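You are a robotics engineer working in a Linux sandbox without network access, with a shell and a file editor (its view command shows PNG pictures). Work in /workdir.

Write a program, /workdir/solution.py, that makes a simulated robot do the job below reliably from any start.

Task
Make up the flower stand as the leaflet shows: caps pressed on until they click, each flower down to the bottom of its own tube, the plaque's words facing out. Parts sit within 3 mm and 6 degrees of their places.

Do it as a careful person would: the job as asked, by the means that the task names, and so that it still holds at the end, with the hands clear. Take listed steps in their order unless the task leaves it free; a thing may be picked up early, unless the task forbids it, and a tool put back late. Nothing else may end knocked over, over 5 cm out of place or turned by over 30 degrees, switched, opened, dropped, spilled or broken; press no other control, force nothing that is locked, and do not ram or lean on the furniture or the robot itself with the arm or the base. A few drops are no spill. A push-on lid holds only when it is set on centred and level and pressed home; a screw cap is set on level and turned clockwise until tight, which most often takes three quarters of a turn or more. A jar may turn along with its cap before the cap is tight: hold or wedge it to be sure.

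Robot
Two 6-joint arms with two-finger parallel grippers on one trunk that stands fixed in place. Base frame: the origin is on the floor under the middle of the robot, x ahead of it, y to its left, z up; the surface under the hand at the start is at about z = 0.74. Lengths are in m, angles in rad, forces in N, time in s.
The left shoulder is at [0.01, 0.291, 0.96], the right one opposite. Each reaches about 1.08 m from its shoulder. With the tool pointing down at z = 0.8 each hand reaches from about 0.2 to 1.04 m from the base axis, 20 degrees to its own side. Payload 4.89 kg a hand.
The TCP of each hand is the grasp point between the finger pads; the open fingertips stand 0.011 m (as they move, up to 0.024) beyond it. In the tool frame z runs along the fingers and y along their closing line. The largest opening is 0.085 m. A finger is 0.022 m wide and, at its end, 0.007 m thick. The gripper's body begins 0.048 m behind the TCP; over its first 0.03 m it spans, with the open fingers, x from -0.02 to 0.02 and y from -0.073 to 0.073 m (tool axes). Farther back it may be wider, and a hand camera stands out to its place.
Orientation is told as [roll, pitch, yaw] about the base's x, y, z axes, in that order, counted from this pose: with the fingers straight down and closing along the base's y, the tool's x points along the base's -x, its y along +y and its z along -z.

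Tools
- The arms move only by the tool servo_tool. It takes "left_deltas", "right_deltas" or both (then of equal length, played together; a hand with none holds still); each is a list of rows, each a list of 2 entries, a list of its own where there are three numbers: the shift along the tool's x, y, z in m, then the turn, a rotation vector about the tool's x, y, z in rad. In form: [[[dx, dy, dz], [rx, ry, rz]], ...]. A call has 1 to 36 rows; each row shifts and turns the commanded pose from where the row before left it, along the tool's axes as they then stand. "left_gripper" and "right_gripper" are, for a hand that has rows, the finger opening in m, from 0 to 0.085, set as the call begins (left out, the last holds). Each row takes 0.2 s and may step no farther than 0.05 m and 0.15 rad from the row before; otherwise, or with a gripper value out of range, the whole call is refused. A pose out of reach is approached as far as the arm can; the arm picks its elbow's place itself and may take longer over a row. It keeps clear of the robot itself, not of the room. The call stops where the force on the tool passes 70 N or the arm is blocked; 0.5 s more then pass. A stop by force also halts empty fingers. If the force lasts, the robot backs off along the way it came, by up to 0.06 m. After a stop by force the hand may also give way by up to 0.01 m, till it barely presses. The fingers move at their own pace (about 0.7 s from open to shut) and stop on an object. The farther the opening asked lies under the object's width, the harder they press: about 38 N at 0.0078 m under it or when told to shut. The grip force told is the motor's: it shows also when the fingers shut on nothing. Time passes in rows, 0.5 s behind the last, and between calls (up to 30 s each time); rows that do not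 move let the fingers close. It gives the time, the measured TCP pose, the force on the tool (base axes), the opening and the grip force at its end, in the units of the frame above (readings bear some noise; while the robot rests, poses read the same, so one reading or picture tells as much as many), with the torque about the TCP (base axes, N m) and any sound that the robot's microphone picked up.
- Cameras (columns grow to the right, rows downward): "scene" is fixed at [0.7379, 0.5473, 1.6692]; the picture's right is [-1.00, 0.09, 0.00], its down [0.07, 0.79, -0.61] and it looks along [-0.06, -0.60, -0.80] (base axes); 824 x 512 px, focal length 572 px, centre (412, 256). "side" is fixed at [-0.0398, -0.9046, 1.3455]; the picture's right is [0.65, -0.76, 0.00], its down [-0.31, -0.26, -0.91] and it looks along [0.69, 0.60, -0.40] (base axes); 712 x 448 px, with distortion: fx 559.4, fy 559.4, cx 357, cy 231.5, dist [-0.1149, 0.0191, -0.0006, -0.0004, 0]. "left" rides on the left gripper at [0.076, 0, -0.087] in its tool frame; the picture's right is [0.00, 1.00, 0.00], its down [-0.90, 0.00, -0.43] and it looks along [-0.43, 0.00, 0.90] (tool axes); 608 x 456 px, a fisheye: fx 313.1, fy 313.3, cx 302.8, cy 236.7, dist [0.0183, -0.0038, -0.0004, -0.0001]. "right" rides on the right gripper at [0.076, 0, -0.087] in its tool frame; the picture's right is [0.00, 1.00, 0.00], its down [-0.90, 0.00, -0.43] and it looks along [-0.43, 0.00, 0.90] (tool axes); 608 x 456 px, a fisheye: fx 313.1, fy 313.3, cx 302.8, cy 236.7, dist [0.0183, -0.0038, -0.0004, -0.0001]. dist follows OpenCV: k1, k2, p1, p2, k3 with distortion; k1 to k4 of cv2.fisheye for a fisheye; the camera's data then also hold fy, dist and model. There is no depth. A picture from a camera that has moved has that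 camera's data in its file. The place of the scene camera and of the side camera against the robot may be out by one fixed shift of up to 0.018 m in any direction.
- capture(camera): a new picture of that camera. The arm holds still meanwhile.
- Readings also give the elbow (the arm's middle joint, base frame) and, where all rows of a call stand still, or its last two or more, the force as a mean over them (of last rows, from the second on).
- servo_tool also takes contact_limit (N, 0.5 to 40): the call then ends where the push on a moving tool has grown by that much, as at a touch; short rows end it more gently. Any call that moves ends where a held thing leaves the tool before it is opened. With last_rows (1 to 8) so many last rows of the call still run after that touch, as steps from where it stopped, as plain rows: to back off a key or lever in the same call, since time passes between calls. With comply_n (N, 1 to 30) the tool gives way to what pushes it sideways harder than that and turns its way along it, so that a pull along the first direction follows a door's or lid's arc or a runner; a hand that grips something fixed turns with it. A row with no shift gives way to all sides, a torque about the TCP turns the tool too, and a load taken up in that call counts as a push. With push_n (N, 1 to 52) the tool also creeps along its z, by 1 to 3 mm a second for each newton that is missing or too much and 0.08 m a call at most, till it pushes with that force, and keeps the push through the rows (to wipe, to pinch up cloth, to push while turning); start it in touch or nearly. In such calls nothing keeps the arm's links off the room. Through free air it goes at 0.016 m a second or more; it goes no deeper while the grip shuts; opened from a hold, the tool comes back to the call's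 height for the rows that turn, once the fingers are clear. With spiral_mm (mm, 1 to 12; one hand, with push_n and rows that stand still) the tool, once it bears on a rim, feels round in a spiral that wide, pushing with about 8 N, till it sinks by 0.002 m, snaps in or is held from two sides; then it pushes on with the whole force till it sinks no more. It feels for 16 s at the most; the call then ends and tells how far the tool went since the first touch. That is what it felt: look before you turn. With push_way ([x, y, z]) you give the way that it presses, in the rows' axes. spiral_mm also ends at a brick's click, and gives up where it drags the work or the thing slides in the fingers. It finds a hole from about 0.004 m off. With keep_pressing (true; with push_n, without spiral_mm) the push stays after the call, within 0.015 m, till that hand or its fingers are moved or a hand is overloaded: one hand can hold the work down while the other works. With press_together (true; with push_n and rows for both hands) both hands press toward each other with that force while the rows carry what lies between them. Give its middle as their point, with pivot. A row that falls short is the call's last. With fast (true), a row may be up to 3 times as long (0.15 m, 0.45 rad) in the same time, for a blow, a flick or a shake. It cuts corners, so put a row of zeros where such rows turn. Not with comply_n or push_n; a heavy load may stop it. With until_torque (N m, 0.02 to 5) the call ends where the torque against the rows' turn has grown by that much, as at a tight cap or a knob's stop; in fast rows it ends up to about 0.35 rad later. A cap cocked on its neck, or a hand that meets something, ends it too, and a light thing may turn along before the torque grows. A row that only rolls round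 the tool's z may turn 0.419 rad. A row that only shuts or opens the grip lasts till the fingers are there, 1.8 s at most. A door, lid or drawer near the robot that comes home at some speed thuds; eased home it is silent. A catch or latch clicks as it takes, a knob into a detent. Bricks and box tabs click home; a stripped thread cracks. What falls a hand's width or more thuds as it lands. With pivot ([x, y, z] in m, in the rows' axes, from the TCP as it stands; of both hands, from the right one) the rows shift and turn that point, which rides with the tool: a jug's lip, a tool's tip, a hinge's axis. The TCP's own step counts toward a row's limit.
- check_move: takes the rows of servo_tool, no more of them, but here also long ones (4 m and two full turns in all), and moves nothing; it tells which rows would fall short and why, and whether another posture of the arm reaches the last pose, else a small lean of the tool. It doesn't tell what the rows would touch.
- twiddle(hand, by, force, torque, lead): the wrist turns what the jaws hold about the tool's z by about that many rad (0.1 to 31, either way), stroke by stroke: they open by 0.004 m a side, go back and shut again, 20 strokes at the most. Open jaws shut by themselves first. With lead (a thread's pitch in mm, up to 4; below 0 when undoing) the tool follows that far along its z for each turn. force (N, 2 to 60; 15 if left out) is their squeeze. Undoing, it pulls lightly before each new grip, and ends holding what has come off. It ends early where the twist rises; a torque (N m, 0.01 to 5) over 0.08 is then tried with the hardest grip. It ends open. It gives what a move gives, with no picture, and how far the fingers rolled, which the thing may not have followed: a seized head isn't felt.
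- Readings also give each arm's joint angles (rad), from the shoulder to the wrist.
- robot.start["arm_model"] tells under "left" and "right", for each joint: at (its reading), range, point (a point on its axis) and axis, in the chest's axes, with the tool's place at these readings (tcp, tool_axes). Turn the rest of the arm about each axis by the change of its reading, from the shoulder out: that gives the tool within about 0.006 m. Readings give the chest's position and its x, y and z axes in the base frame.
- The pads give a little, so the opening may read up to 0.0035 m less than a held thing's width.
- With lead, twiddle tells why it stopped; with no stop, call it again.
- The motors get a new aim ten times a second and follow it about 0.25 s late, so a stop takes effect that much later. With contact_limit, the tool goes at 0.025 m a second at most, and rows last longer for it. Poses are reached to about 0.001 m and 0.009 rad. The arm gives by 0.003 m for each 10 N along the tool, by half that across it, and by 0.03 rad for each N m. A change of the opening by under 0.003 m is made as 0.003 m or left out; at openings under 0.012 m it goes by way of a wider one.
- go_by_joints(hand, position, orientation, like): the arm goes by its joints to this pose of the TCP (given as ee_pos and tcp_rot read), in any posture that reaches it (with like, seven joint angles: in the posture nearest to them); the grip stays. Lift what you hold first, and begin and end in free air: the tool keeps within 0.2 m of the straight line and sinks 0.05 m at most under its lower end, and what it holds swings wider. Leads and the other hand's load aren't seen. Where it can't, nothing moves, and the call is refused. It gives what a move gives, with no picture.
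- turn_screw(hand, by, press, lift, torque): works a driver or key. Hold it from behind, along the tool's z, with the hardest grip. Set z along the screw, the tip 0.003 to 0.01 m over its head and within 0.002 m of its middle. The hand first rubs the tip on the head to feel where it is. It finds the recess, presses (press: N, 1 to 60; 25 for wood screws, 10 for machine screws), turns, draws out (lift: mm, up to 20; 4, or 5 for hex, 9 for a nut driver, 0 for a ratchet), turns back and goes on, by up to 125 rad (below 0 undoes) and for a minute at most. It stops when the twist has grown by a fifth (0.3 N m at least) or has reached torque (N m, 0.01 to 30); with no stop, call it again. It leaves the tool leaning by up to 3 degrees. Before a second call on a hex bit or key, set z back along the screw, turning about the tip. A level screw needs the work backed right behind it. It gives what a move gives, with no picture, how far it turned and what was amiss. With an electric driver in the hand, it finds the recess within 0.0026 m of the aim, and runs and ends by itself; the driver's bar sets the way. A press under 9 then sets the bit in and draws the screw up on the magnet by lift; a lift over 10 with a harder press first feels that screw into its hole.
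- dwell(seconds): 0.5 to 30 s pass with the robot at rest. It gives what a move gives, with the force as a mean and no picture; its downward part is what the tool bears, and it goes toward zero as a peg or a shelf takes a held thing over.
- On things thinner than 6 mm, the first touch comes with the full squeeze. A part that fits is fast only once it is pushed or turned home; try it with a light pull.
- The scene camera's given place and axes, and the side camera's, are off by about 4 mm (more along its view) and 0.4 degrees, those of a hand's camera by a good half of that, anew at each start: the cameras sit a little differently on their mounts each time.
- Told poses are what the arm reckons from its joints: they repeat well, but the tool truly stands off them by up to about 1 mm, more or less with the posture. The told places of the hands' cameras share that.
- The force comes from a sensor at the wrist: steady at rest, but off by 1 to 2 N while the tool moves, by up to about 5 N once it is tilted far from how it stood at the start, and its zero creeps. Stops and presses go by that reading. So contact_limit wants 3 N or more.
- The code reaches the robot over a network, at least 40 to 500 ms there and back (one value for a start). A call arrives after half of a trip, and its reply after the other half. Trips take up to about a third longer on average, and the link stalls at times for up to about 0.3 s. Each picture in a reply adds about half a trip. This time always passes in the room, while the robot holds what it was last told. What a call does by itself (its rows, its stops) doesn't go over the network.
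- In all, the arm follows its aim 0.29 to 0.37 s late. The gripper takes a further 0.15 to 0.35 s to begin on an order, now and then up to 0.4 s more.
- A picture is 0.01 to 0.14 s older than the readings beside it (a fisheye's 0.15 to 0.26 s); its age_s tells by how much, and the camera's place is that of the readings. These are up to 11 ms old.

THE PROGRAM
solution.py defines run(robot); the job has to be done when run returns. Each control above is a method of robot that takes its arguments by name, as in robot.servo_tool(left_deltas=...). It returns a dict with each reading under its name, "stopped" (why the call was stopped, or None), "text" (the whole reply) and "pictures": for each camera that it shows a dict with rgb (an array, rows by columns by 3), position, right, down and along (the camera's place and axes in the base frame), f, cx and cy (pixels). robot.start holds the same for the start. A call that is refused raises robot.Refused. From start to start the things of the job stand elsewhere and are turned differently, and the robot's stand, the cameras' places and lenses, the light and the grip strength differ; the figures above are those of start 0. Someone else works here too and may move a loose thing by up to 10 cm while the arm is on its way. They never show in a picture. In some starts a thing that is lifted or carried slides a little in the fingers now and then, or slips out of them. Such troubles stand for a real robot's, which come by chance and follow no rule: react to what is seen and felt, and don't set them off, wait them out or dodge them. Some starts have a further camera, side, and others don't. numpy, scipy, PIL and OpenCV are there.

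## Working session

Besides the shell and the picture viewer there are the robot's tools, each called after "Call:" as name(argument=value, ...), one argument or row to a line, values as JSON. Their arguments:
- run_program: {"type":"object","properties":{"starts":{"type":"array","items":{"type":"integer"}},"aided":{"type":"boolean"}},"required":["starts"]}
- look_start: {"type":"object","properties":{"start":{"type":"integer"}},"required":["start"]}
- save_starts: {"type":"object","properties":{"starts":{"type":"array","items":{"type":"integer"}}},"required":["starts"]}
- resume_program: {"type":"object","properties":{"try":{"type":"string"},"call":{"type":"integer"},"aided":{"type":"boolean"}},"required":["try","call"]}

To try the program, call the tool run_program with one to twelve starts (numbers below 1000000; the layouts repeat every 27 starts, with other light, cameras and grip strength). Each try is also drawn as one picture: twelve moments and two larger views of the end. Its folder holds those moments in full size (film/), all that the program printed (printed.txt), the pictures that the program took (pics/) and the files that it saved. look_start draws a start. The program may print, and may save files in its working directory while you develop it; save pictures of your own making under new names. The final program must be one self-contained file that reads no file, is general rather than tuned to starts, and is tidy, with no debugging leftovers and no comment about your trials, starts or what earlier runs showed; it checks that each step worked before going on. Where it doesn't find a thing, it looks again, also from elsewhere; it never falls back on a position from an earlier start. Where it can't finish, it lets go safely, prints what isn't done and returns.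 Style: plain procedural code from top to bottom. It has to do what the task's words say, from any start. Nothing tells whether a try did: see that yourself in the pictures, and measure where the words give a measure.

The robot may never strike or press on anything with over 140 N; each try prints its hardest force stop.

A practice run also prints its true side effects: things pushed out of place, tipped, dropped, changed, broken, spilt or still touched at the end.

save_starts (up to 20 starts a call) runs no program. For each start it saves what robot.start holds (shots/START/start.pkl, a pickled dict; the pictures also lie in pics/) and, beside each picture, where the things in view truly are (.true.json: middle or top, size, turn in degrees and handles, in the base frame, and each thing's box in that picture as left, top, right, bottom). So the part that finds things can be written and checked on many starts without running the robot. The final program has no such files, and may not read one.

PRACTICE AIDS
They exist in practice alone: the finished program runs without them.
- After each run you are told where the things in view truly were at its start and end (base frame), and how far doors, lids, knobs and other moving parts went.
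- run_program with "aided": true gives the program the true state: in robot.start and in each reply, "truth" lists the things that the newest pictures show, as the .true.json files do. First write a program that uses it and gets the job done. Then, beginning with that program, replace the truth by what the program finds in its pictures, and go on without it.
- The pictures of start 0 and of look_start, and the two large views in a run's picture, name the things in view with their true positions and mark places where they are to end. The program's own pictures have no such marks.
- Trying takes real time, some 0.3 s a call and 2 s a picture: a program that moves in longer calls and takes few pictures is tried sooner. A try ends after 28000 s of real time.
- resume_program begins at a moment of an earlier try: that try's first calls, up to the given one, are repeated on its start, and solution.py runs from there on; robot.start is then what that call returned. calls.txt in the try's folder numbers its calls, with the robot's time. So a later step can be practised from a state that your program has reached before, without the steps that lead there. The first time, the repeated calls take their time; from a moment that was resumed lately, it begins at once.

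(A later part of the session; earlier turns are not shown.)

View /workdir/pics/a.png

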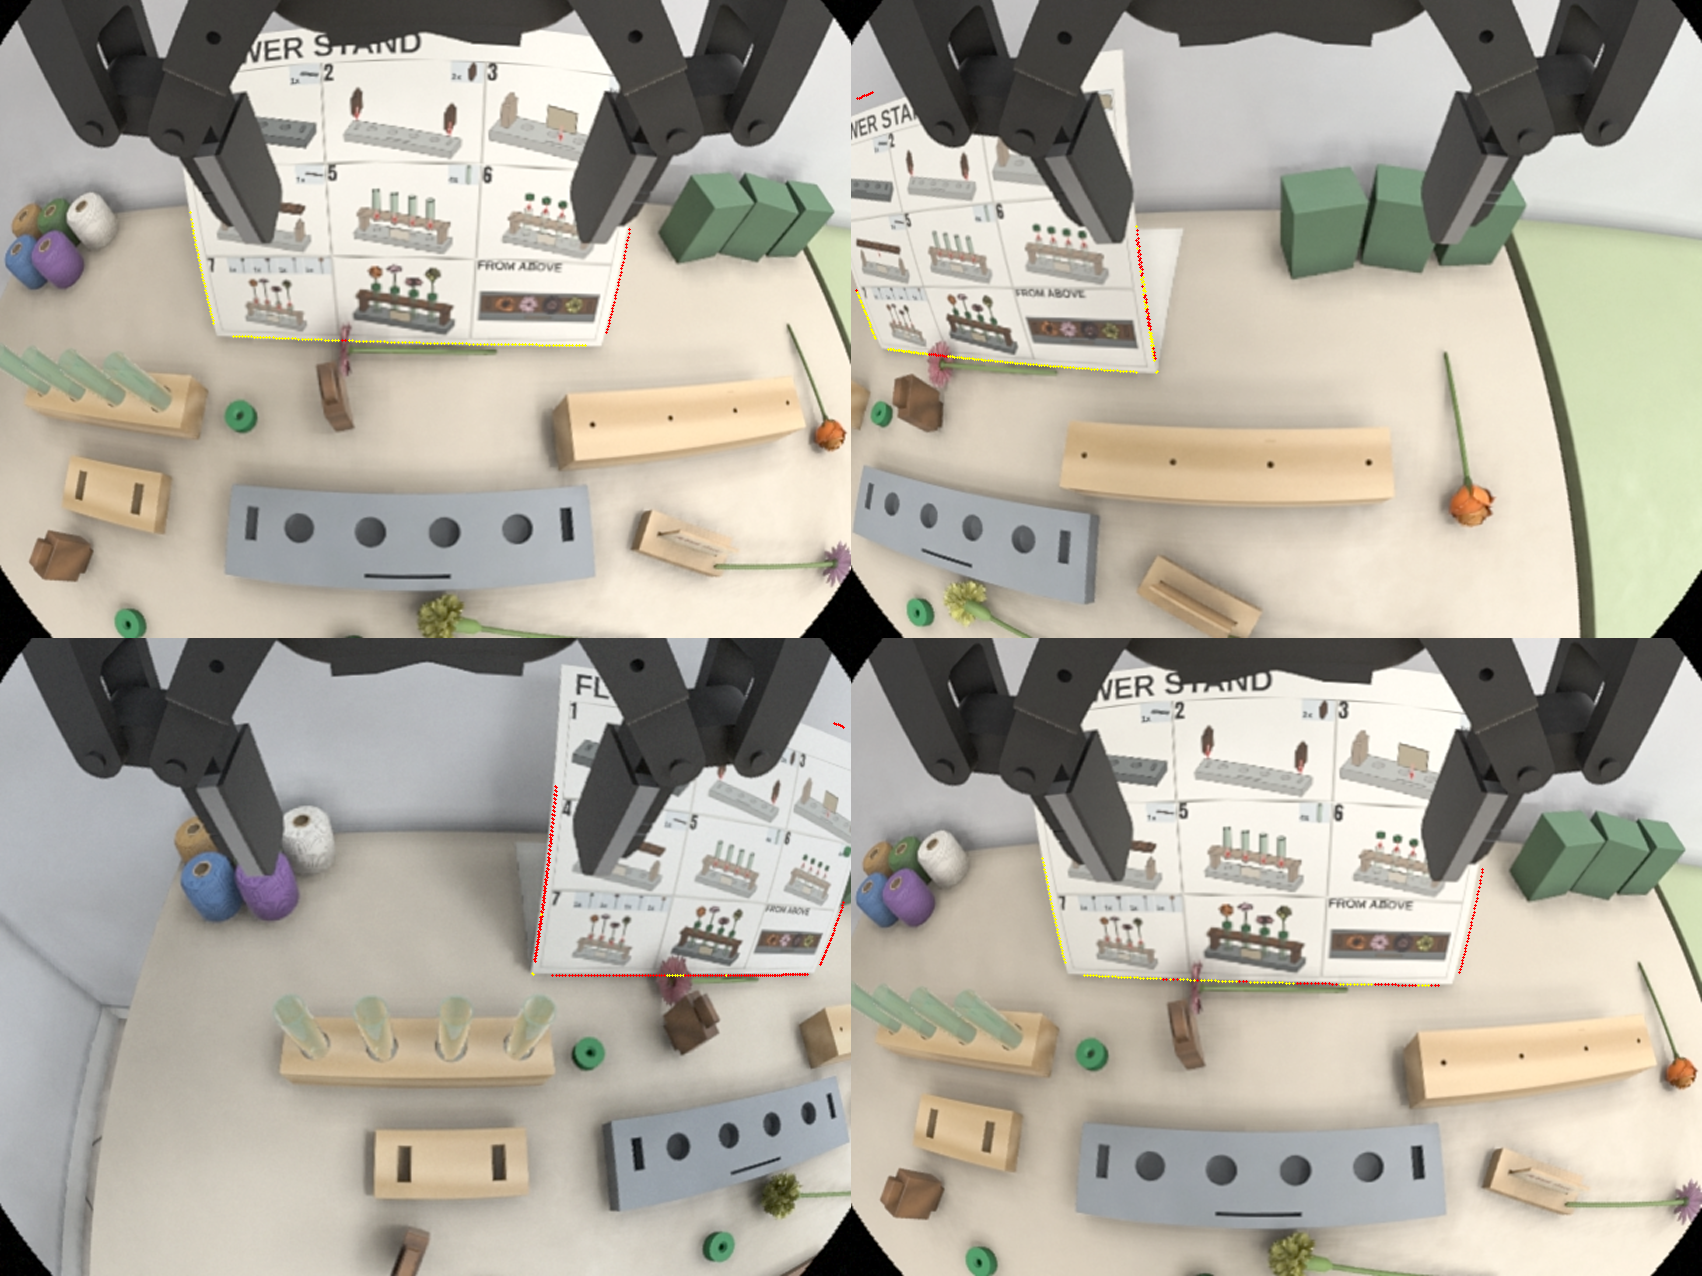

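```bash
cd /workdir; wc -l src/*.py; ls runs | tail -20
```

```text
  195 src/a_geometry.py
  100 src/b_models.py
  231 src/c_camera.py
  212 src/d_survey.py
  327 src/e_motion.py
  168 src/f_stock.py
  164 src/g_plan.py
  618 src/h_handle.py
 2015 total
030_start6
031_start1
031_start3
031_start4
031_start6
032_start1
033_start4
034_start4
035_start3
035_start4
035_start6
035_start7
036_start0
036_start13
036_start16
036_start17
036_start25
036_start26
036_start5
036_start9
```

```bash
cd /workdir; cat src/a_geometry.py src/b_models.py
```

```text
"""Makes up the flower stand: posts, plaque, top rail, tubes, caps and flowers."""
import itertools
import math

import cv2
import numpy as np
from scipy import ndimage
from scipy.spatial import cKDTree
from scipy.spatial.transform import Rotation

HANDS = ('left', 'right')
OTHER = {'left': 'right', 'right': 'left'}
SIDE = {'left': 1.0, 'right': -1.0}
TABLE = 0.74
WIDE = 0.085
EX, EY, UP = np.eye(3)
DOWNWARD = np.diag([-1.0, 1.0, -1.0, 1.0])
S = {}


class Trouble(Exception):
    """A step did not work; it may be tried again."""


# ------------------------------------------------------------------ geometry

def shift(x=0.0, y=0.0, z=0.0):
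    T = np.eye(4)
    T[:3, 3] = x, y, z
    return T


def turn(x=0.0, y=0.0, z=0.0):
    T = np.eye(4)
    T[:3, :3] = cv2.Rodrigues(np.array([x, y, z], float))[0]
    return T


def small(v):
    return shift(*v[:3]) @ turn(*v[3:])


def inv(T):
    out = np.eye(4)
    out[:3, :3] = T[:3, :3].T
    out[:3, 3] = -T[:3, :3].T @ T[:3, 3]
    return out


def apply(T, points):
    return np.asarray(points) @ T[:3, :3].T + T[:3, 3]


def rotvec(T):
    return Rotation.from_matrix(T[:3, :3]).as_rotvec()


def norm(v):
    return np.linalg.norm(v, axis=-1)


def unit(v):
    v = np.asarray(v, float)
    return v / (norm(v)[..., None] + 1e-12)


def wrap(a):
    return (a + np.pi) % (2 * np.pi) - np.pi


def angle(a, b):
    return math.atan2(norm(np.cross(a, b)), np.dot(a, b))


def swing(a, b):
    """The least turn that brings direction a to direction b."""
    return turn(*unit(np.cross(a, b)) * angle(a, b))


def frame(origin, z, y):
    """The pose at origin with its z along z and its y as near to y as may be."""
    z = unit(z)
    x = np.cross(y, z)
    x = unit(x if norm(x) > 1e-6 else np.cross(np.roll(y, 1), z))
    T = shift(*origin)
    T[:3, :3] = np.column_stack([x, np.cross(z, x), z])
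    return T


def placed(T, origin):
    return shift(*(origin - T[:3, 3])) @ T


def at_height(T, z):
    return shift(z=z - T[2, 3]) @ T


def apart(A, B):
    """Distance and angle between two poses."""
    return norm(A[:3, 3] - B[:3, 3]), norm(rotvec(inv(A) @ B))


def tool_pose(p, yaw=0.0, lean=0.0):
    """Tool pose at p. With lean > 0 the fingers point that far towards the heading yaw."""
    return shift(*p) @ turn(z=yaw) @ turn(y=-lean) @ DOWNWARD


def box(centre, size):
    return np.array([np.subtract(centre, np.divide(size, 2)), np.add(centre, np.divide(size, 2))])


def box_distance(points, boxes):
    """Signed distance from each point to the nearest box."""
    d = np.abs(points[:, None] - boxes.mean(1)) - (boxes[:, 1] - boxes[:, 0]) / 2
    return (norm(np.maximum(d, 0)) + np.minimum(d.max(2), 0)).min(1)


def box_points(boxes, pitch, skin=True):
    """A lattice of points on the boxes' surfaces, or throughout them."""
    out = []
    for low, high in boxes:
        axes = [np.linspace(a, b, math.ceil((b - a) / pitch) + 1) for a, b in zip(low, high)]
        p = np.stack(np.meshgrid(*axes), -1).reshape(-1, 3)
        out.append(p[((p == low) | (p == high)).any(1)] if skin else p)
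    return np.vstack(out)


def first_hit(eye, points, solids):
    """At what share of the way from the eye to each point the first solid is met. A solid is a pose with its boxes."""
    out = np.ones(len(points))
    for T, boxes in solids:
        start = apply(inv(T), eye)
        way = apply(inv(T), points) - start
        t = (boxes - start)[None] / (way[:, None, None] + 1e-12)
        enter, leave = t.min(2).max(2), t.max(2).min(2)
        out = np.minimum(out, np.where((enter < leave) & (leave > 0), enter, 1).min(1))
    return out


def hidden(eye, points, solids):
    return first_hit(eye, points, solids) < 1


# ------------------------------------------------------------------ the robot's shape

def fingertip(opening):
    """How far the fingertips stand beyond the TCP."""
    return math.sqrt(0.0575 ** 2 - (opening / 2 - 0.0055) ** 2) - 0.033


def hand_boxes(opening):
    """Boxes round the fingers, the gripper's body and its camera, in the tool frame."""
    h, t = opening / 2, fingertip(opening)
    finger = np.array([[(-0.011, h, t - 0.012), (0.011, h + 0.009, t)],
                       [(-0.011, h, t - 0.038), (0.011, h + 0.016, t - 0.012)],
                       [(-0.0135, h + 0.002, t - 0.05), (0.0135, h + 0.031, t - 0.036)],
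                       [(-0.0195, h / 2, t - 0.072), (0.0195, h / 2 + 0.048, t - 0.048)]])
    body = np.array([[(-0.02, -0.07, -0.11), (0.02, 0.07, -0.05)],
                     [(-0.038, -0.04, -0.16), (0.038, 0.04, -0.075)],
                     [(0.04, -0.025, -0.13), (0.108, 0.025, -0.072)]])
    return np.vstack([finger, np.sort(finger * (1, -1, 1), axis=1), body])


def arm_solution(hand, T):
    """Joint angles, spare reach and the corners of the arm's links at a tool pose."""
    side, z = SIDE[hand], T[:3, 2]
    root = np.array([0.06, 0.42 * side, 0.96])
    w = T[:3, 3] - 0.242 * z - root
    heading = math.atan2(w[1], w[0]) + side * math.asin(0.134 / max(math.hypot(w[0], w[1]), 0.14))
    u = np.array([math.cos(heading), math.sin(heading), 0.0])
    n = np.array([-u[1], u[0], 0.0])
    a = unit([-z[2] * n[1], z[2] * n[0], z[0] * n[1] - z[1] * n[0]])
    wrist = w - 0.1 * a
    r, h = wrist @ u, wrist[2]
    elbow = math.acos(min(1.0, max(-1.0, (r * r + h * h - 0.425 ** 2 - 0.392 ** 2) / (2 * 0.425 * 0.392))))
    shoulder = math.atan2(r, h) - math.atan2(0.392 * math.sin(elbow), 0.425 + 0.392 * math.cos(elbow))
    pitch = shoulder + elbow + math.atan2(a[2], a @ u)
    bend = math.acos(min(1.0, max(-1.0, side * (z @ n))))
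    roll = math.atan2(a @ T[:3, 1], -a @ T[:3, 0])
    middle = 0.425 * (math.sin(shoulder) * u + math.cos(shoulder) * UP)
    links = root + np.array([w + 0.09 * z, w, wrist, r * u + h * UP, middle, middle - 0.134 * side * n, -0.134 * side * n])
    return np.array([heading, shoulder, elbow, pitch, bend, roll]), 0.817 - math.hypot(r, h), links


def ease(hand, T):
    """How well the arm reaches a pose: 1 for easily, 0 or less for not at all."""
    (heading, shoulder, elbow, pitch, bend, roll), spare, _ = arm_solution(hand, T)
    return min(1.0, (spare - 0.012) / 0.06, (2.6 - elbow) / 0.3, (pitch + 1.0) / 0.3, (bend - 0.35) / 0.3,
               (2.79 - bend) / 0.3, (2.95 - abs(roll)) / 0.2, (SIDE[hand] * heading + 1.25) / 0.2)


def arm_points(hand, T):
    """Points along the middle of the arm's links, from the wrist to the shoulder."""
    links = arm_solution(hand, T)[2]
    return np.vstack([np.linspace(a, b, n) for a, b, n in zip(links, links[1:], (3, 4, 4, 10, 3, 8))])


# ------------------------------------------------------------------ the parts' shapes
# A row of edges holds a point, the edge's direction and the normals of the two faces that meet there.

def line_edges(a, b, n1, n2, pitch):
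    count = max(2, round(norm(b - a) / pitch))
    share = np.linspace(0.0, 1.0, count) * 0.9 + 0.05 if count > 4 else np.linspace(0.25, 0.75, count)
    return np.hstack([a + share[:, None] * (b - a), np.tile(np.r_[unit(b - a), n1, n2], (count, 1))])


def box_edges(corners, pitch=0.004):
    centre, half, out = corners.mean(0), np.diag(corners[1] - corners[0]) / 2, []
    for k, s, t in itertools.product(range(3), (-1, 1), (-1, 1)):
        a, b = s * half[k - 1], t * half[k - 2]
        out.append(line_edges(centre + a + b - half[k], centre + a + b + half[k], unit(a), unit(b), pitch))
    return np.vstack(out)


def rim_edges(centre, radius, facing, outward, count=24):
    a = (np.arange(count) + 0.5) * 2 * np.pi / count
    radial = np.stack([np.cos(a), np.sin(a), 0 * a], 1)
    return np.hstack([centre + radius * radial, np.cross(UP, radial), np.tile(facing * UP, (count, 1)), outward * radial])


def slot_edges(centre, size, facing):
    half, out = np.diag([size[0], size[1], 0.0]) / 2, []
    for k, s in itertools.product((0, 1), (-1, 1)):
        middle = centre + s * half[k]
        out.append(line_edges(middle - half[1 - k], middle + half[1 - k], facing * UP, -s * unit(half[k]), 0.004))
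    return np.vstack(out)


def hole_edges(y, z, facing):
    """The row of four round holes between two mortises that base and rail share."""
    return np.vstack([rim_edges((x, y, z), 0.0135, facing, -1) for x in SOCKETS]
                     + [slot_edges((x, y, z), (0.0112, 0.0312), facing) for x in MORTISES])


def shape(colour, boxes, edges=(), holes=(), barrel=None, flips=()):
    """A part's model. A barrel is (radius, low end, high end) round z; flips are the turns that leave it alike."""
    boxes = np.array(boxes)
    edges = np.vstack([np.zeros((0, 12)), *edges] + ([] if barrel else [box_edges(b) for b in boxes]))
    holes = np.vstack([np.zeros((0, 12)), *holes])
    skin = box_points(boxes, 0.012 if colour == 'paper' else 0.005)
    alike = [np.eye(4)] + [turn(*np.pi * axis) for axis in flips]
    if barrel:
        skin[:, :2] *= 1.12 * np.abs(skin[:, :2]).max(1, keepdims=True) / (norm(skin[:, :2])[:, None] + 1e-9)
        alike = [turn(z=a) for a in np.arange(24) * np.pi / 12]
    return dict(colour=colour, boxes=boxes, edges=edges, holes=holes, barrel=barrel, skin=skin, alike=alike)


def flower_shape(stem, neck, length, width):
    """Stem, calyx and head. The origin is the stem's tip; z runs up the stem."""
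    boxes = [box((0, 0, (low + high) / 2), (size, size, high - low))
             for low, high, size in ((0, stem, 0.005), (stem, neck, 0.011), (neck, length, 0.9 * width))]
    return shape('stem', boxes, [rim_edges((0, 0, 0), 0.0027, -1, 1, 8)], barrel=(0.0027, 0.0, stem))


SOCKETS = (-0.093, -0.031, 0.031, 0.093)
MORTISES = (-0.137, 0.137)
ROW, SLOT = 0.008, -0.030
FLOWERS = {'rose': (0.136, 0.148, 0.184, 0.045), 'daisy': (0.175, 0.183, 0.196, 0.052),
           'gerbera': (0.142, 0.148, 0.159, 0.055), 'carnation': (0.163, 0.18, 0.219, 0.051)}
SHAPES = {
    'base': shape('slate', [box((0, 0, -0.012), (0.32, 0.084, 0.024))],
                  holes=[hole_edges(ROW, 0, 1), slot_edges((0, SLOT, 0), (0.0712, 0.0042), 1)]),
    'rail': shape('walnut', [box((0, 0, 0), (0.31, 0.048, 0.012))],
                  holes=[hole_edges(0, 0.006, 1), hole_edges(0, -0.006, -1)], flips=(EX, EY, UP)),
    'post': shape('walnut', [box((0, 0, 0), (0.018, 0.048, 0.0514)), box((0, 0, 0), (0.01, 0.03, 0.0794))], flips=(EX, EY, UP)),
    'plaque': shape('warm', [box((0, 0, 0), (0.07, 0.003, 0.052))]),
    'holder': shape('warm', [box((0, 0, 0), (0.07, 0.003, 0.052)), box((0, 0, -0.022), (0.1, 0.04, 0.02))]),
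    'block': shape('warm', [box((0, 0, -0.022), (0.1, 0.04, 0.02))]),
    'leaflet': shape('paper', [box((0, 0.002, 0), (0.42, 0.004, 0.314))]),
    'backdrop': shape('paper', [box((0, 0.15, 0.08), (0.254, 0.08, 0.16)), box((0, 0.238, 0.25), (1.7, 0.001, 0.5))]),
    'tube': shape('glass', [box((0, 0, 0), (0.022, 0.022, 0.115))], [rim_edges((0, 0, 0.0575), 0.0125, 1, 1)],
                  barrel=(0.0125, -0.045, 0.0575)),
    'tint': shape('glass', [box((0, 0, 0), (0.022, 0.022, 0.115))],
                  [rim_edges((0, 0, 0.0575), 0.0125, 1, 1), rim_edges((0, 0, -0.058), 0.0105, -1, 1, 16)], barrel=(0.0106, -0.055, 0.052)),
    'cap': shape('rubber', [box((0, 0, 0), (0.028, 0.028, 0.014))],
                 [rim_edges((0, 0, z), 0.0155, np.sign(z), 1, 36) for z in (-0.007, 0.007)],
                 [rim_edges((0, 0, 0.007), 0.006, 1, -1, 12)], barrel=(0.0155, -0.007, 0.007)),
    **{name: flower_shape(*sizes) for name, sizes in FLOWERS.items()}}

PARTS = ('rail', 'post', 'plaque', 'tube', 'cap', *FLOWERS)

# The slots in the order of work: the part, where its origin ends in the base's frame, and how far it goes in.
HOLE_DEPTH, TUBE_TOP, FLOWER_DEPTH = 0.016, 0.099, 0.1155
SLOTS = ([('post', (x, ROW, 0.0257), 0.0148) for x in MORTISES]
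         + [('plaque', (0, SLOT, 0.026 - HOLE_DEPTH), HOLE_DEPTH), ('rail', (0, ROW, 0.0574), 0.0148)]
         + [('tube', (x, ROW, TUBE_TOP - 0.0575), 0.0634 + HOLE_DEPTH) for x in SOCKETS]
         + [('cap', (x, ROW, TUBE_TOP - 0.002), 0.009) for x in SOCKETS]
         + sorted([(name, (x, ROW, TUBE_TOP + 0.005 - FLOWER_DEPTH), FLOWER_DEPTH) for name, x in zip(FLOWERS, SOCKETS)],
                  key=lambda entry: FLOWERS[entry[0]][2]))

# The room that the stand takes up, in the base's frame.
ENVELOPE = np.array([box((0, ROW, 0.1), (0.32, 0.05, 0.2)), box((0, SLOT, 0.05), (0.08, 0.02, 0.1))])

# A stem is taken by stages, which keeps the squeeze light; shut jaws would crush it.
STEM_GRIP = (0.012, 0.008, 0.0047)
```

```bash
cd /workdir; cat src/c_camera.py
```

```text
# ------------------------------------------------------------------ pictures

MOUNT = frame((0.0757, 0, -0.0875), (-0.43, 0, 0.9028), -EX)

# Colours by their difference from the table's: hue in degrees, strength, and the log of brightness.
COLOURS = {'table': ((-181, 181), (0.0, 0.06), (-1.2, 9)),
           'paper': ((-155, -100), (0.045, 0.115), (-0.05, 9)),
           'slate': ((-150, -108), (0.145, 0.28), (-2.5, 0.2)),
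           'grey': ((-165, -95), (0.0, 0.28), (-1.2, 9)),
           'walnut': ((-20, 54), (0.07, 0.55), (-2.2, -0.2)),
           'warm': ((35, 80), (0.06, 0.55), (-0.9, 9)),
           'glass': ((72, 165), (0.06, 0.33), (-0.7, 0.3)),
           'rubber': ((145, 170), (0.55, 9), (-2.2, 9)),
           'stem': ((104, 134), (0.17, 0.9), (-1.6, 0.1)),
           'rose': ((30, 62), (0.55, 9), (-2.2, 9)),
           'daisy': ((-64, -40), (0.18, 0.58), (-2.2, 9)),
           'gerbera': ((-34, 2), (0.25, 9), (-2.2, 9)),
           'carnation': ((84, 103), (0.35, 9), (-2.2, 9)),
           'usable': ((-181, 181), (0.0, 99), (-99, 99))}
BIT = {name: 1 << k for k, name in enumerate(COLOURS)}


def camera_pose(view):
    return view['tool'] @ S['mount'][view['hand']] @ MOUNT


def project(view, points):
    """Pixels of base-frame points in a fisheye view."""
    x, y, z = np.moveaxis(apply(inv(camera_pose(view)).astype(points.dtype), points), -1, 0)
    f, fy, cx, cy, k = view['lens']
    r = np.sqrt(x * x + y * y) + 1e-9
    t = np.arctan2(r, z)
    q = np.minimum(t * t, 2.5)
    s = t * (1 + q * (k[0] + q * (k[1] + q * (k[2] + q * k[3])))) / r
    return np.stack([cx + f * x * s, cy + fy * y * s], -1)


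def sample(image, uv, smooth=True):
    """The image's values at pixels; zero outside."""
    flat = uv.reshape(-1, 2).astype(np.float32)
    grid = np.pad(flat, ((0, 512 - len(flat) % 512), (0, 0))).reshape(-1, 512, 2)
    out = cv2.remap(image, grid, None, cv2.INTER_LINEAR if smooth else cv2.INTER_NEAREST)
    return out.reshape((-1,) + image.shape[2:])[:len(flat)].reshape(uv.shape[:-1] + image.shape[2:])


def light_at(view, uv):
    """The light at pixels, as a share of the table's."""
    return sample(view['light'], uv) * np.float32(1 / 2000)


def shows(view, colour, points):
    return sample(view['colours'], project(view, points), False) & BIT[colour] > 0


def coarse_rays(view):
    """The directions of every fourth pixel in the base frame, and their angles off the camera's axis."""
    f, fy, cx, cy, k = view['lens']
    rows, columns = view['rgb'].shape[:2]
    x, y = np.meshgrid((np.arange(1.5, columns, 4) - cx) / f, (np.arange(1.5, rows, 4) - cy) / fy)
    r = t = np.hypot(x, y) + 1e-9
    for _ in range(4):
        t = r / np.polyval([*k[::-1], 1], t * t)
    return np.stack([x / r * np.sin(t), y / r * np.sin(t), np.cos(t)], -1) @ camera_pose(view)[:3, :3].T, t


def table_colour(view, logs, on_table):
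    """The log colour of the table in this view: the commonest colour there, near what it was before."""
    values = logs[on_table]
    tint = values[:, [0, 2]] - values[:, [1]]
    known = S['tints'][view['hand']]
    centre = np.median(known, 0) if known else np.median(values, 0)
    for radius in (0.04, 0.025):
        near = norm(tint - (centre[[0, 2]] - centre[1])) < radius
        if near.sum() < 300:
            return centre
        centre = np.median(values[near], 0)
    known.append(centre)
    return centre


def make_view(hand, picture, tool, solids):
    """A picture with its pose and each pixel's colours. The solids are the robot's parts that may hide things."""
    rgb = np.asarray(picture['rgb'])
    view = dict(hand=hand, tool=tool, rgb=rgb,
                lens=(picture['f'], picture['fy'], picture['cx'], picture['cy'], [float(k) for k in picture['dist']]))
    rays, off_axis = coarse_rays(view)
    eye = camera_pose(view)[:3, 3]
    covered = hidden(eye, eye + rays.reshape(-1, 3), solids).reshape(off_axis.shape)
    free = cv2.erode(np.uint8(~covered & (off_axis < 1.08)), np.ones((3, 3))) > 0
    logs = np.log(cv2.GaussianBlur(rgb.astype(np.float32), (0, 0), 0.7) + 2)
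    floor = eye + rays * ((TABLE - eye[2]) / np.minimum(rays[..., 2:], -1e-3))
    on_table = free & (np.abs(floor[..., 0] - 0.6) < 0.3) & (np.abs(floor[..., 1]) < 0.6)
    view['table'] = table_colour(view, logs[2::4, 2::4], on_table)
    view['light'] = np.uint16(np.minimum(2000 * (rgb / np.exp(view['table'])) ** 2.2, 65535))
    red, green, blue = np.moveaxis(logs - view['table'].astype(np.float32), -1, 0)
    measures = np.degrees(np.arctan2(green - blue, red - green)), np.hypot(green - blue, red - green), green
    view['colours'] = np.zeros(rgb.shape[:2], np.uint16)
    for name, bounds in COLOURS.items():
        inside = np.logical_and.reduce([(m >= low) & (m < high) for m, (low, high) in zip(measures, bounds)])
        view['colours'] |= inside * np.uint16(BIT[name])
    view['colours'] *= cv2.resize(np.uint8(free), rgb.shape[1::-1], interpolation=cv2.INTER_NEAREST)
    return view


def colour_mask(view, colour):
    return np.uint8(view['colours'] & BIT[colour] > 0)


# ------------------------------------------------------------------ fitting a shape to pictures

def outline(model, eye, with_holes):
    """The edges that show from an eye point, all in the part's frame, and which of them bound the part."""
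    edges, holes = model['edges'], model['holes']
    rows = [edges, holes[(np.sum(holes[:, 6:9] * unit(eye - holes[:, :3]), 1) > 0.2) & with_holes]]
    if model['barrel']:
        radius, low, high = model['barrel']
        towards = unit(eye * (1, 1, 0))
        lean = min(radius / (norm(eye[:2]) + 1e-9), 1.0)
        for s in (-1, 1):
            n = lean * towards + s * math.sqrt(1 - lean * lean) * np.cross(UP, towards)
            rows.append(line_edges(radius * n + low * UP, radius * n + high * UP, unit(n + towards), unit(n - towards), 0.004))
    rows = np.vstack(rows)
    sight = unit(eye - rows[:, :3])
    first, second = np.sum(rows[:, 6:9] * sight, 1) > 0, np.sum(rows[:, 9:] * sight, 1) > 0
    keep = (first | second) & (norm(np.cross(rows[:, 3:6], sight)) > 0.25)
    if not model['barrel']:
        keep &= ~hidden(eye, rows[:, :3], [(np.eye(4), model['boxes'] + [[2e-4], [-2e-4]])])
    return rows[keep], (first != second)[keep]


def find_edges(view, model, T, reach, by_colour, solids):
    """Looks across each edge of the posed model for the picture's edge.

    Gives rows of: the model's point, the way across, the offset found along it, a pixel's size there (zero if
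    no edge was found) and whether the edge bounds the part.
    """
    eye = camera_pose(view)[:3, 3]
    if model is SHAPES['tube'] and abs(unit(eye - T[:3, 3]) @ T[:3, 2]) < 0.7:
        model = SHAPES['tint']
    rows, bounding = outline(model, apply(inv(T), eye), not by_colour)
    points, along, outward = apply(T, rows[:, :3]), rows[:, 3:6] @ T[:3, :3].T, (rows[:, 6:9] + rows[:, 9:]) @ T[:3, :3].T
    uv = project(view, points)
    keep = (sample(colour_mask(view, 'usable'), uv, False) > 0) & ~hidden(eye, points, solids) & (bounding | (not by_colour))
    keep &= (uv.min(1) > reach + 3) & ((view['rgb'].shape[1::-1] - uv).min(1) > reach + 3)
    tinted = (rows[:, 2] < 0.055) & (model is SHAPES['tint'])
    keep &= bounding | ~tinted
    points, along, outward, uv, bounding, tinted = (a[keep] for a in (points, along, outward, uv, bounding, tinted))
    if not len(points):
        return np.zeros((0, 9))
    across = unit(np.cross(along, points - eye))
    across *= np.where(np.sum(across * outward, 1) < 0, -1, 1)[:, None]
    step = project(view, points + 1e-4 * across) - uv
    pixel = 1e-4 / norm(step)
    s = np.arange(-reach - 2, reach + 2.1, 1 / 3)
    spots = (uv[:, None, None] + s[:, None, None] * unit(step)[:, None, None]
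             + np.array([-1.2, 0, 1.2])[:, None] * unit(project(view, points + 1e-4 * along) - uv)[:, None, None])
    if by_colour:
        profile = sample(colour_mask(view, model['colour']) * 255, spots).mean(2) / 255
        slope, least = -3 * ndimage.gaussian_filter1d(profile, 4, axis=1, order=1), 0.15
    else:
        light = light_at(view, spots).mean(2)
        profile = light / (2.2 * (light.mean((1, 2), keepdims=True) + 0.01) ** 0.55)
        profile = profile @ np.array([[1 / 3, 2, 0], [1 / 3, -2, -2], [1 / 3, 0, 2]])
        slope, least = 3 * norm(ndimage.gaussian_filter1d(profile, 2.5, axis=1, order=1)), 0.018
        green = np.log(light[tinted] + 0.01) @ (-0.5, 1, -0.5)  # from the side, glass shows by its tint alone
        slope[tinted] = -1.5 * ndimage.gaussian_filter1d(green, 3.5, axis=1, order=1)
    left, middle, right, s = slope[:, 4:-6], slope[:, 5:-5], slope[:, 6:-4], s[5:-5]
    peaks = (middle > least) & (middle >= left) & (middle > right) & (middle > 0.3 * middle.max(1, keepdims=True))
    best = np.argmax(peaks * np.sqrt(np.abs(middle)) * np.exp(-(s / reach) ** 2), 1)
    left, middle, right, found = (a[np.arange(len(best)), best] for a in (left, middle, right, peaks))
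    offset = s[best] + (left - right) / np.minimum(left - 2 * middle + right, -1e-9) / 6
    return np.column_stack([points, across, offset * found * pixel, pixel * found, bounding])


def lever(T, rows):
    """How the edges move across themselves as the pose T shifts and turns along its own axes."""
    across = rows[:, 3:6] @ T[:3, :3]
    return np.hstack([across, np.cross(apply(inv(T), rows[:, :3]), across)])


def solve(J, rows, drift, sigma, reach):
    """The step that best explains the edges' offsets, heeding outliers little and the guess by its sigma."""
    found = rows[:, 7] > 0
    J, offsets = J[found] / rows[found, 7:8], rows[found, 6] / rows[found, 7]
    step, sigma = np.zeros(len(sigma)), np.asarray(sigma)
    for scale in np.geomspace(reach, reach / 4, 6):
        weight = 1 / (1 + ((offsets - J @ step) / scale) ** 2) ** 2 / max(1.0, reach / 3) ** 2
        step = np.linalg.solve(J.T @ (J * weight[:, None]) + np.diag(sigma ** -2.0), J.T @ (weight * offsets) - drift / sigma ** 2)
    return step


def fit(kind, guess, views, sigma, rough=(), fine=(3, 2, 1.5), solids=()):
    """Fits a part's pose to the views, first by its colour and then by the pictures' edges.

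    Gives the pose and the share of the part's outline that the pictures bear out.
    """
    model, T = SHAPES[kind], guess
    for by_colour, reach in [(True, r) for r in rough] + [(False, r) for r in fine]:
        rows = np.vstack([find_edges(view, model, T, reach, by_colour, solids) for view in views])
        drift = inv(guess) @ T
        T = T @ small(solve(lever(T, rows), rows, np.r_[drift[:3, 3], rotvec(drift)], sigma, reach))
    met = np.abs(rows[:, 6]) < 0.7 * reach * rows[:, 7]
    support = met[rows[:, 8] > 0].sum() / (rows[:, 8].sum() + 5)
    if kind in ('base', 'rail'):  # only ends and holes tell where a long part is along its length
        crosswise = met[np.abs(rows[:, 3:6] @ T[:3, 0]) > 0.7]
        support = (support + (crosswise.sum() + 5 * support) / (len(crosswise) + 5)) / 2
    return T, support


def calibrate(views, base):
    """Finds how the cameras sit on the hands from views of the base, and the base's pose with it."""
    sigma = np.r_[[0.05, 0.05, 0.0005, 0.001, 0.001, 0.5], np.tile([0.002] * 3 + [0.004] * 3 + [0.001] * 3, 2)]
    total, slack = np.zeros(len(sigma)), {hand: np.zeros(3) for hand in HANDS}
    for reach in (8, 6, 4, 3, 2, 1.5):
        J, found = [], []
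        for view in views:
            rows = find_edges(view, SHAPES['base'], shift(*slack[view['hand']]) @ base, reach, False, ())
            first = 6 + 9 * HANDS.index(view['hand'])
            J.append(np.zeros((len(rows), len(sigma))))
            J[-1][:, :6] = lever(base, rows)
            J[-1][:, first:first + 9] = np.hstack([-lever(view['tool'] @ S['mount'][view['hand']] @ MOUNT, rows), rows[:, 3:6]])
            found.append(rows)
        step = solve(np.vstack(J), np.vstack(found), total, sigma, reach)
        total += step
        base = base @ small(step[:6])
        for hand, change in zip(HANDS, step[6:].reshape(2, 9)):
            S['mount'][hand] = S['mount'][hand] @ MOUNT @ small(change[:6]) @ inv(MOUNT)
            slack[hand] += change[6:]
    return base
```

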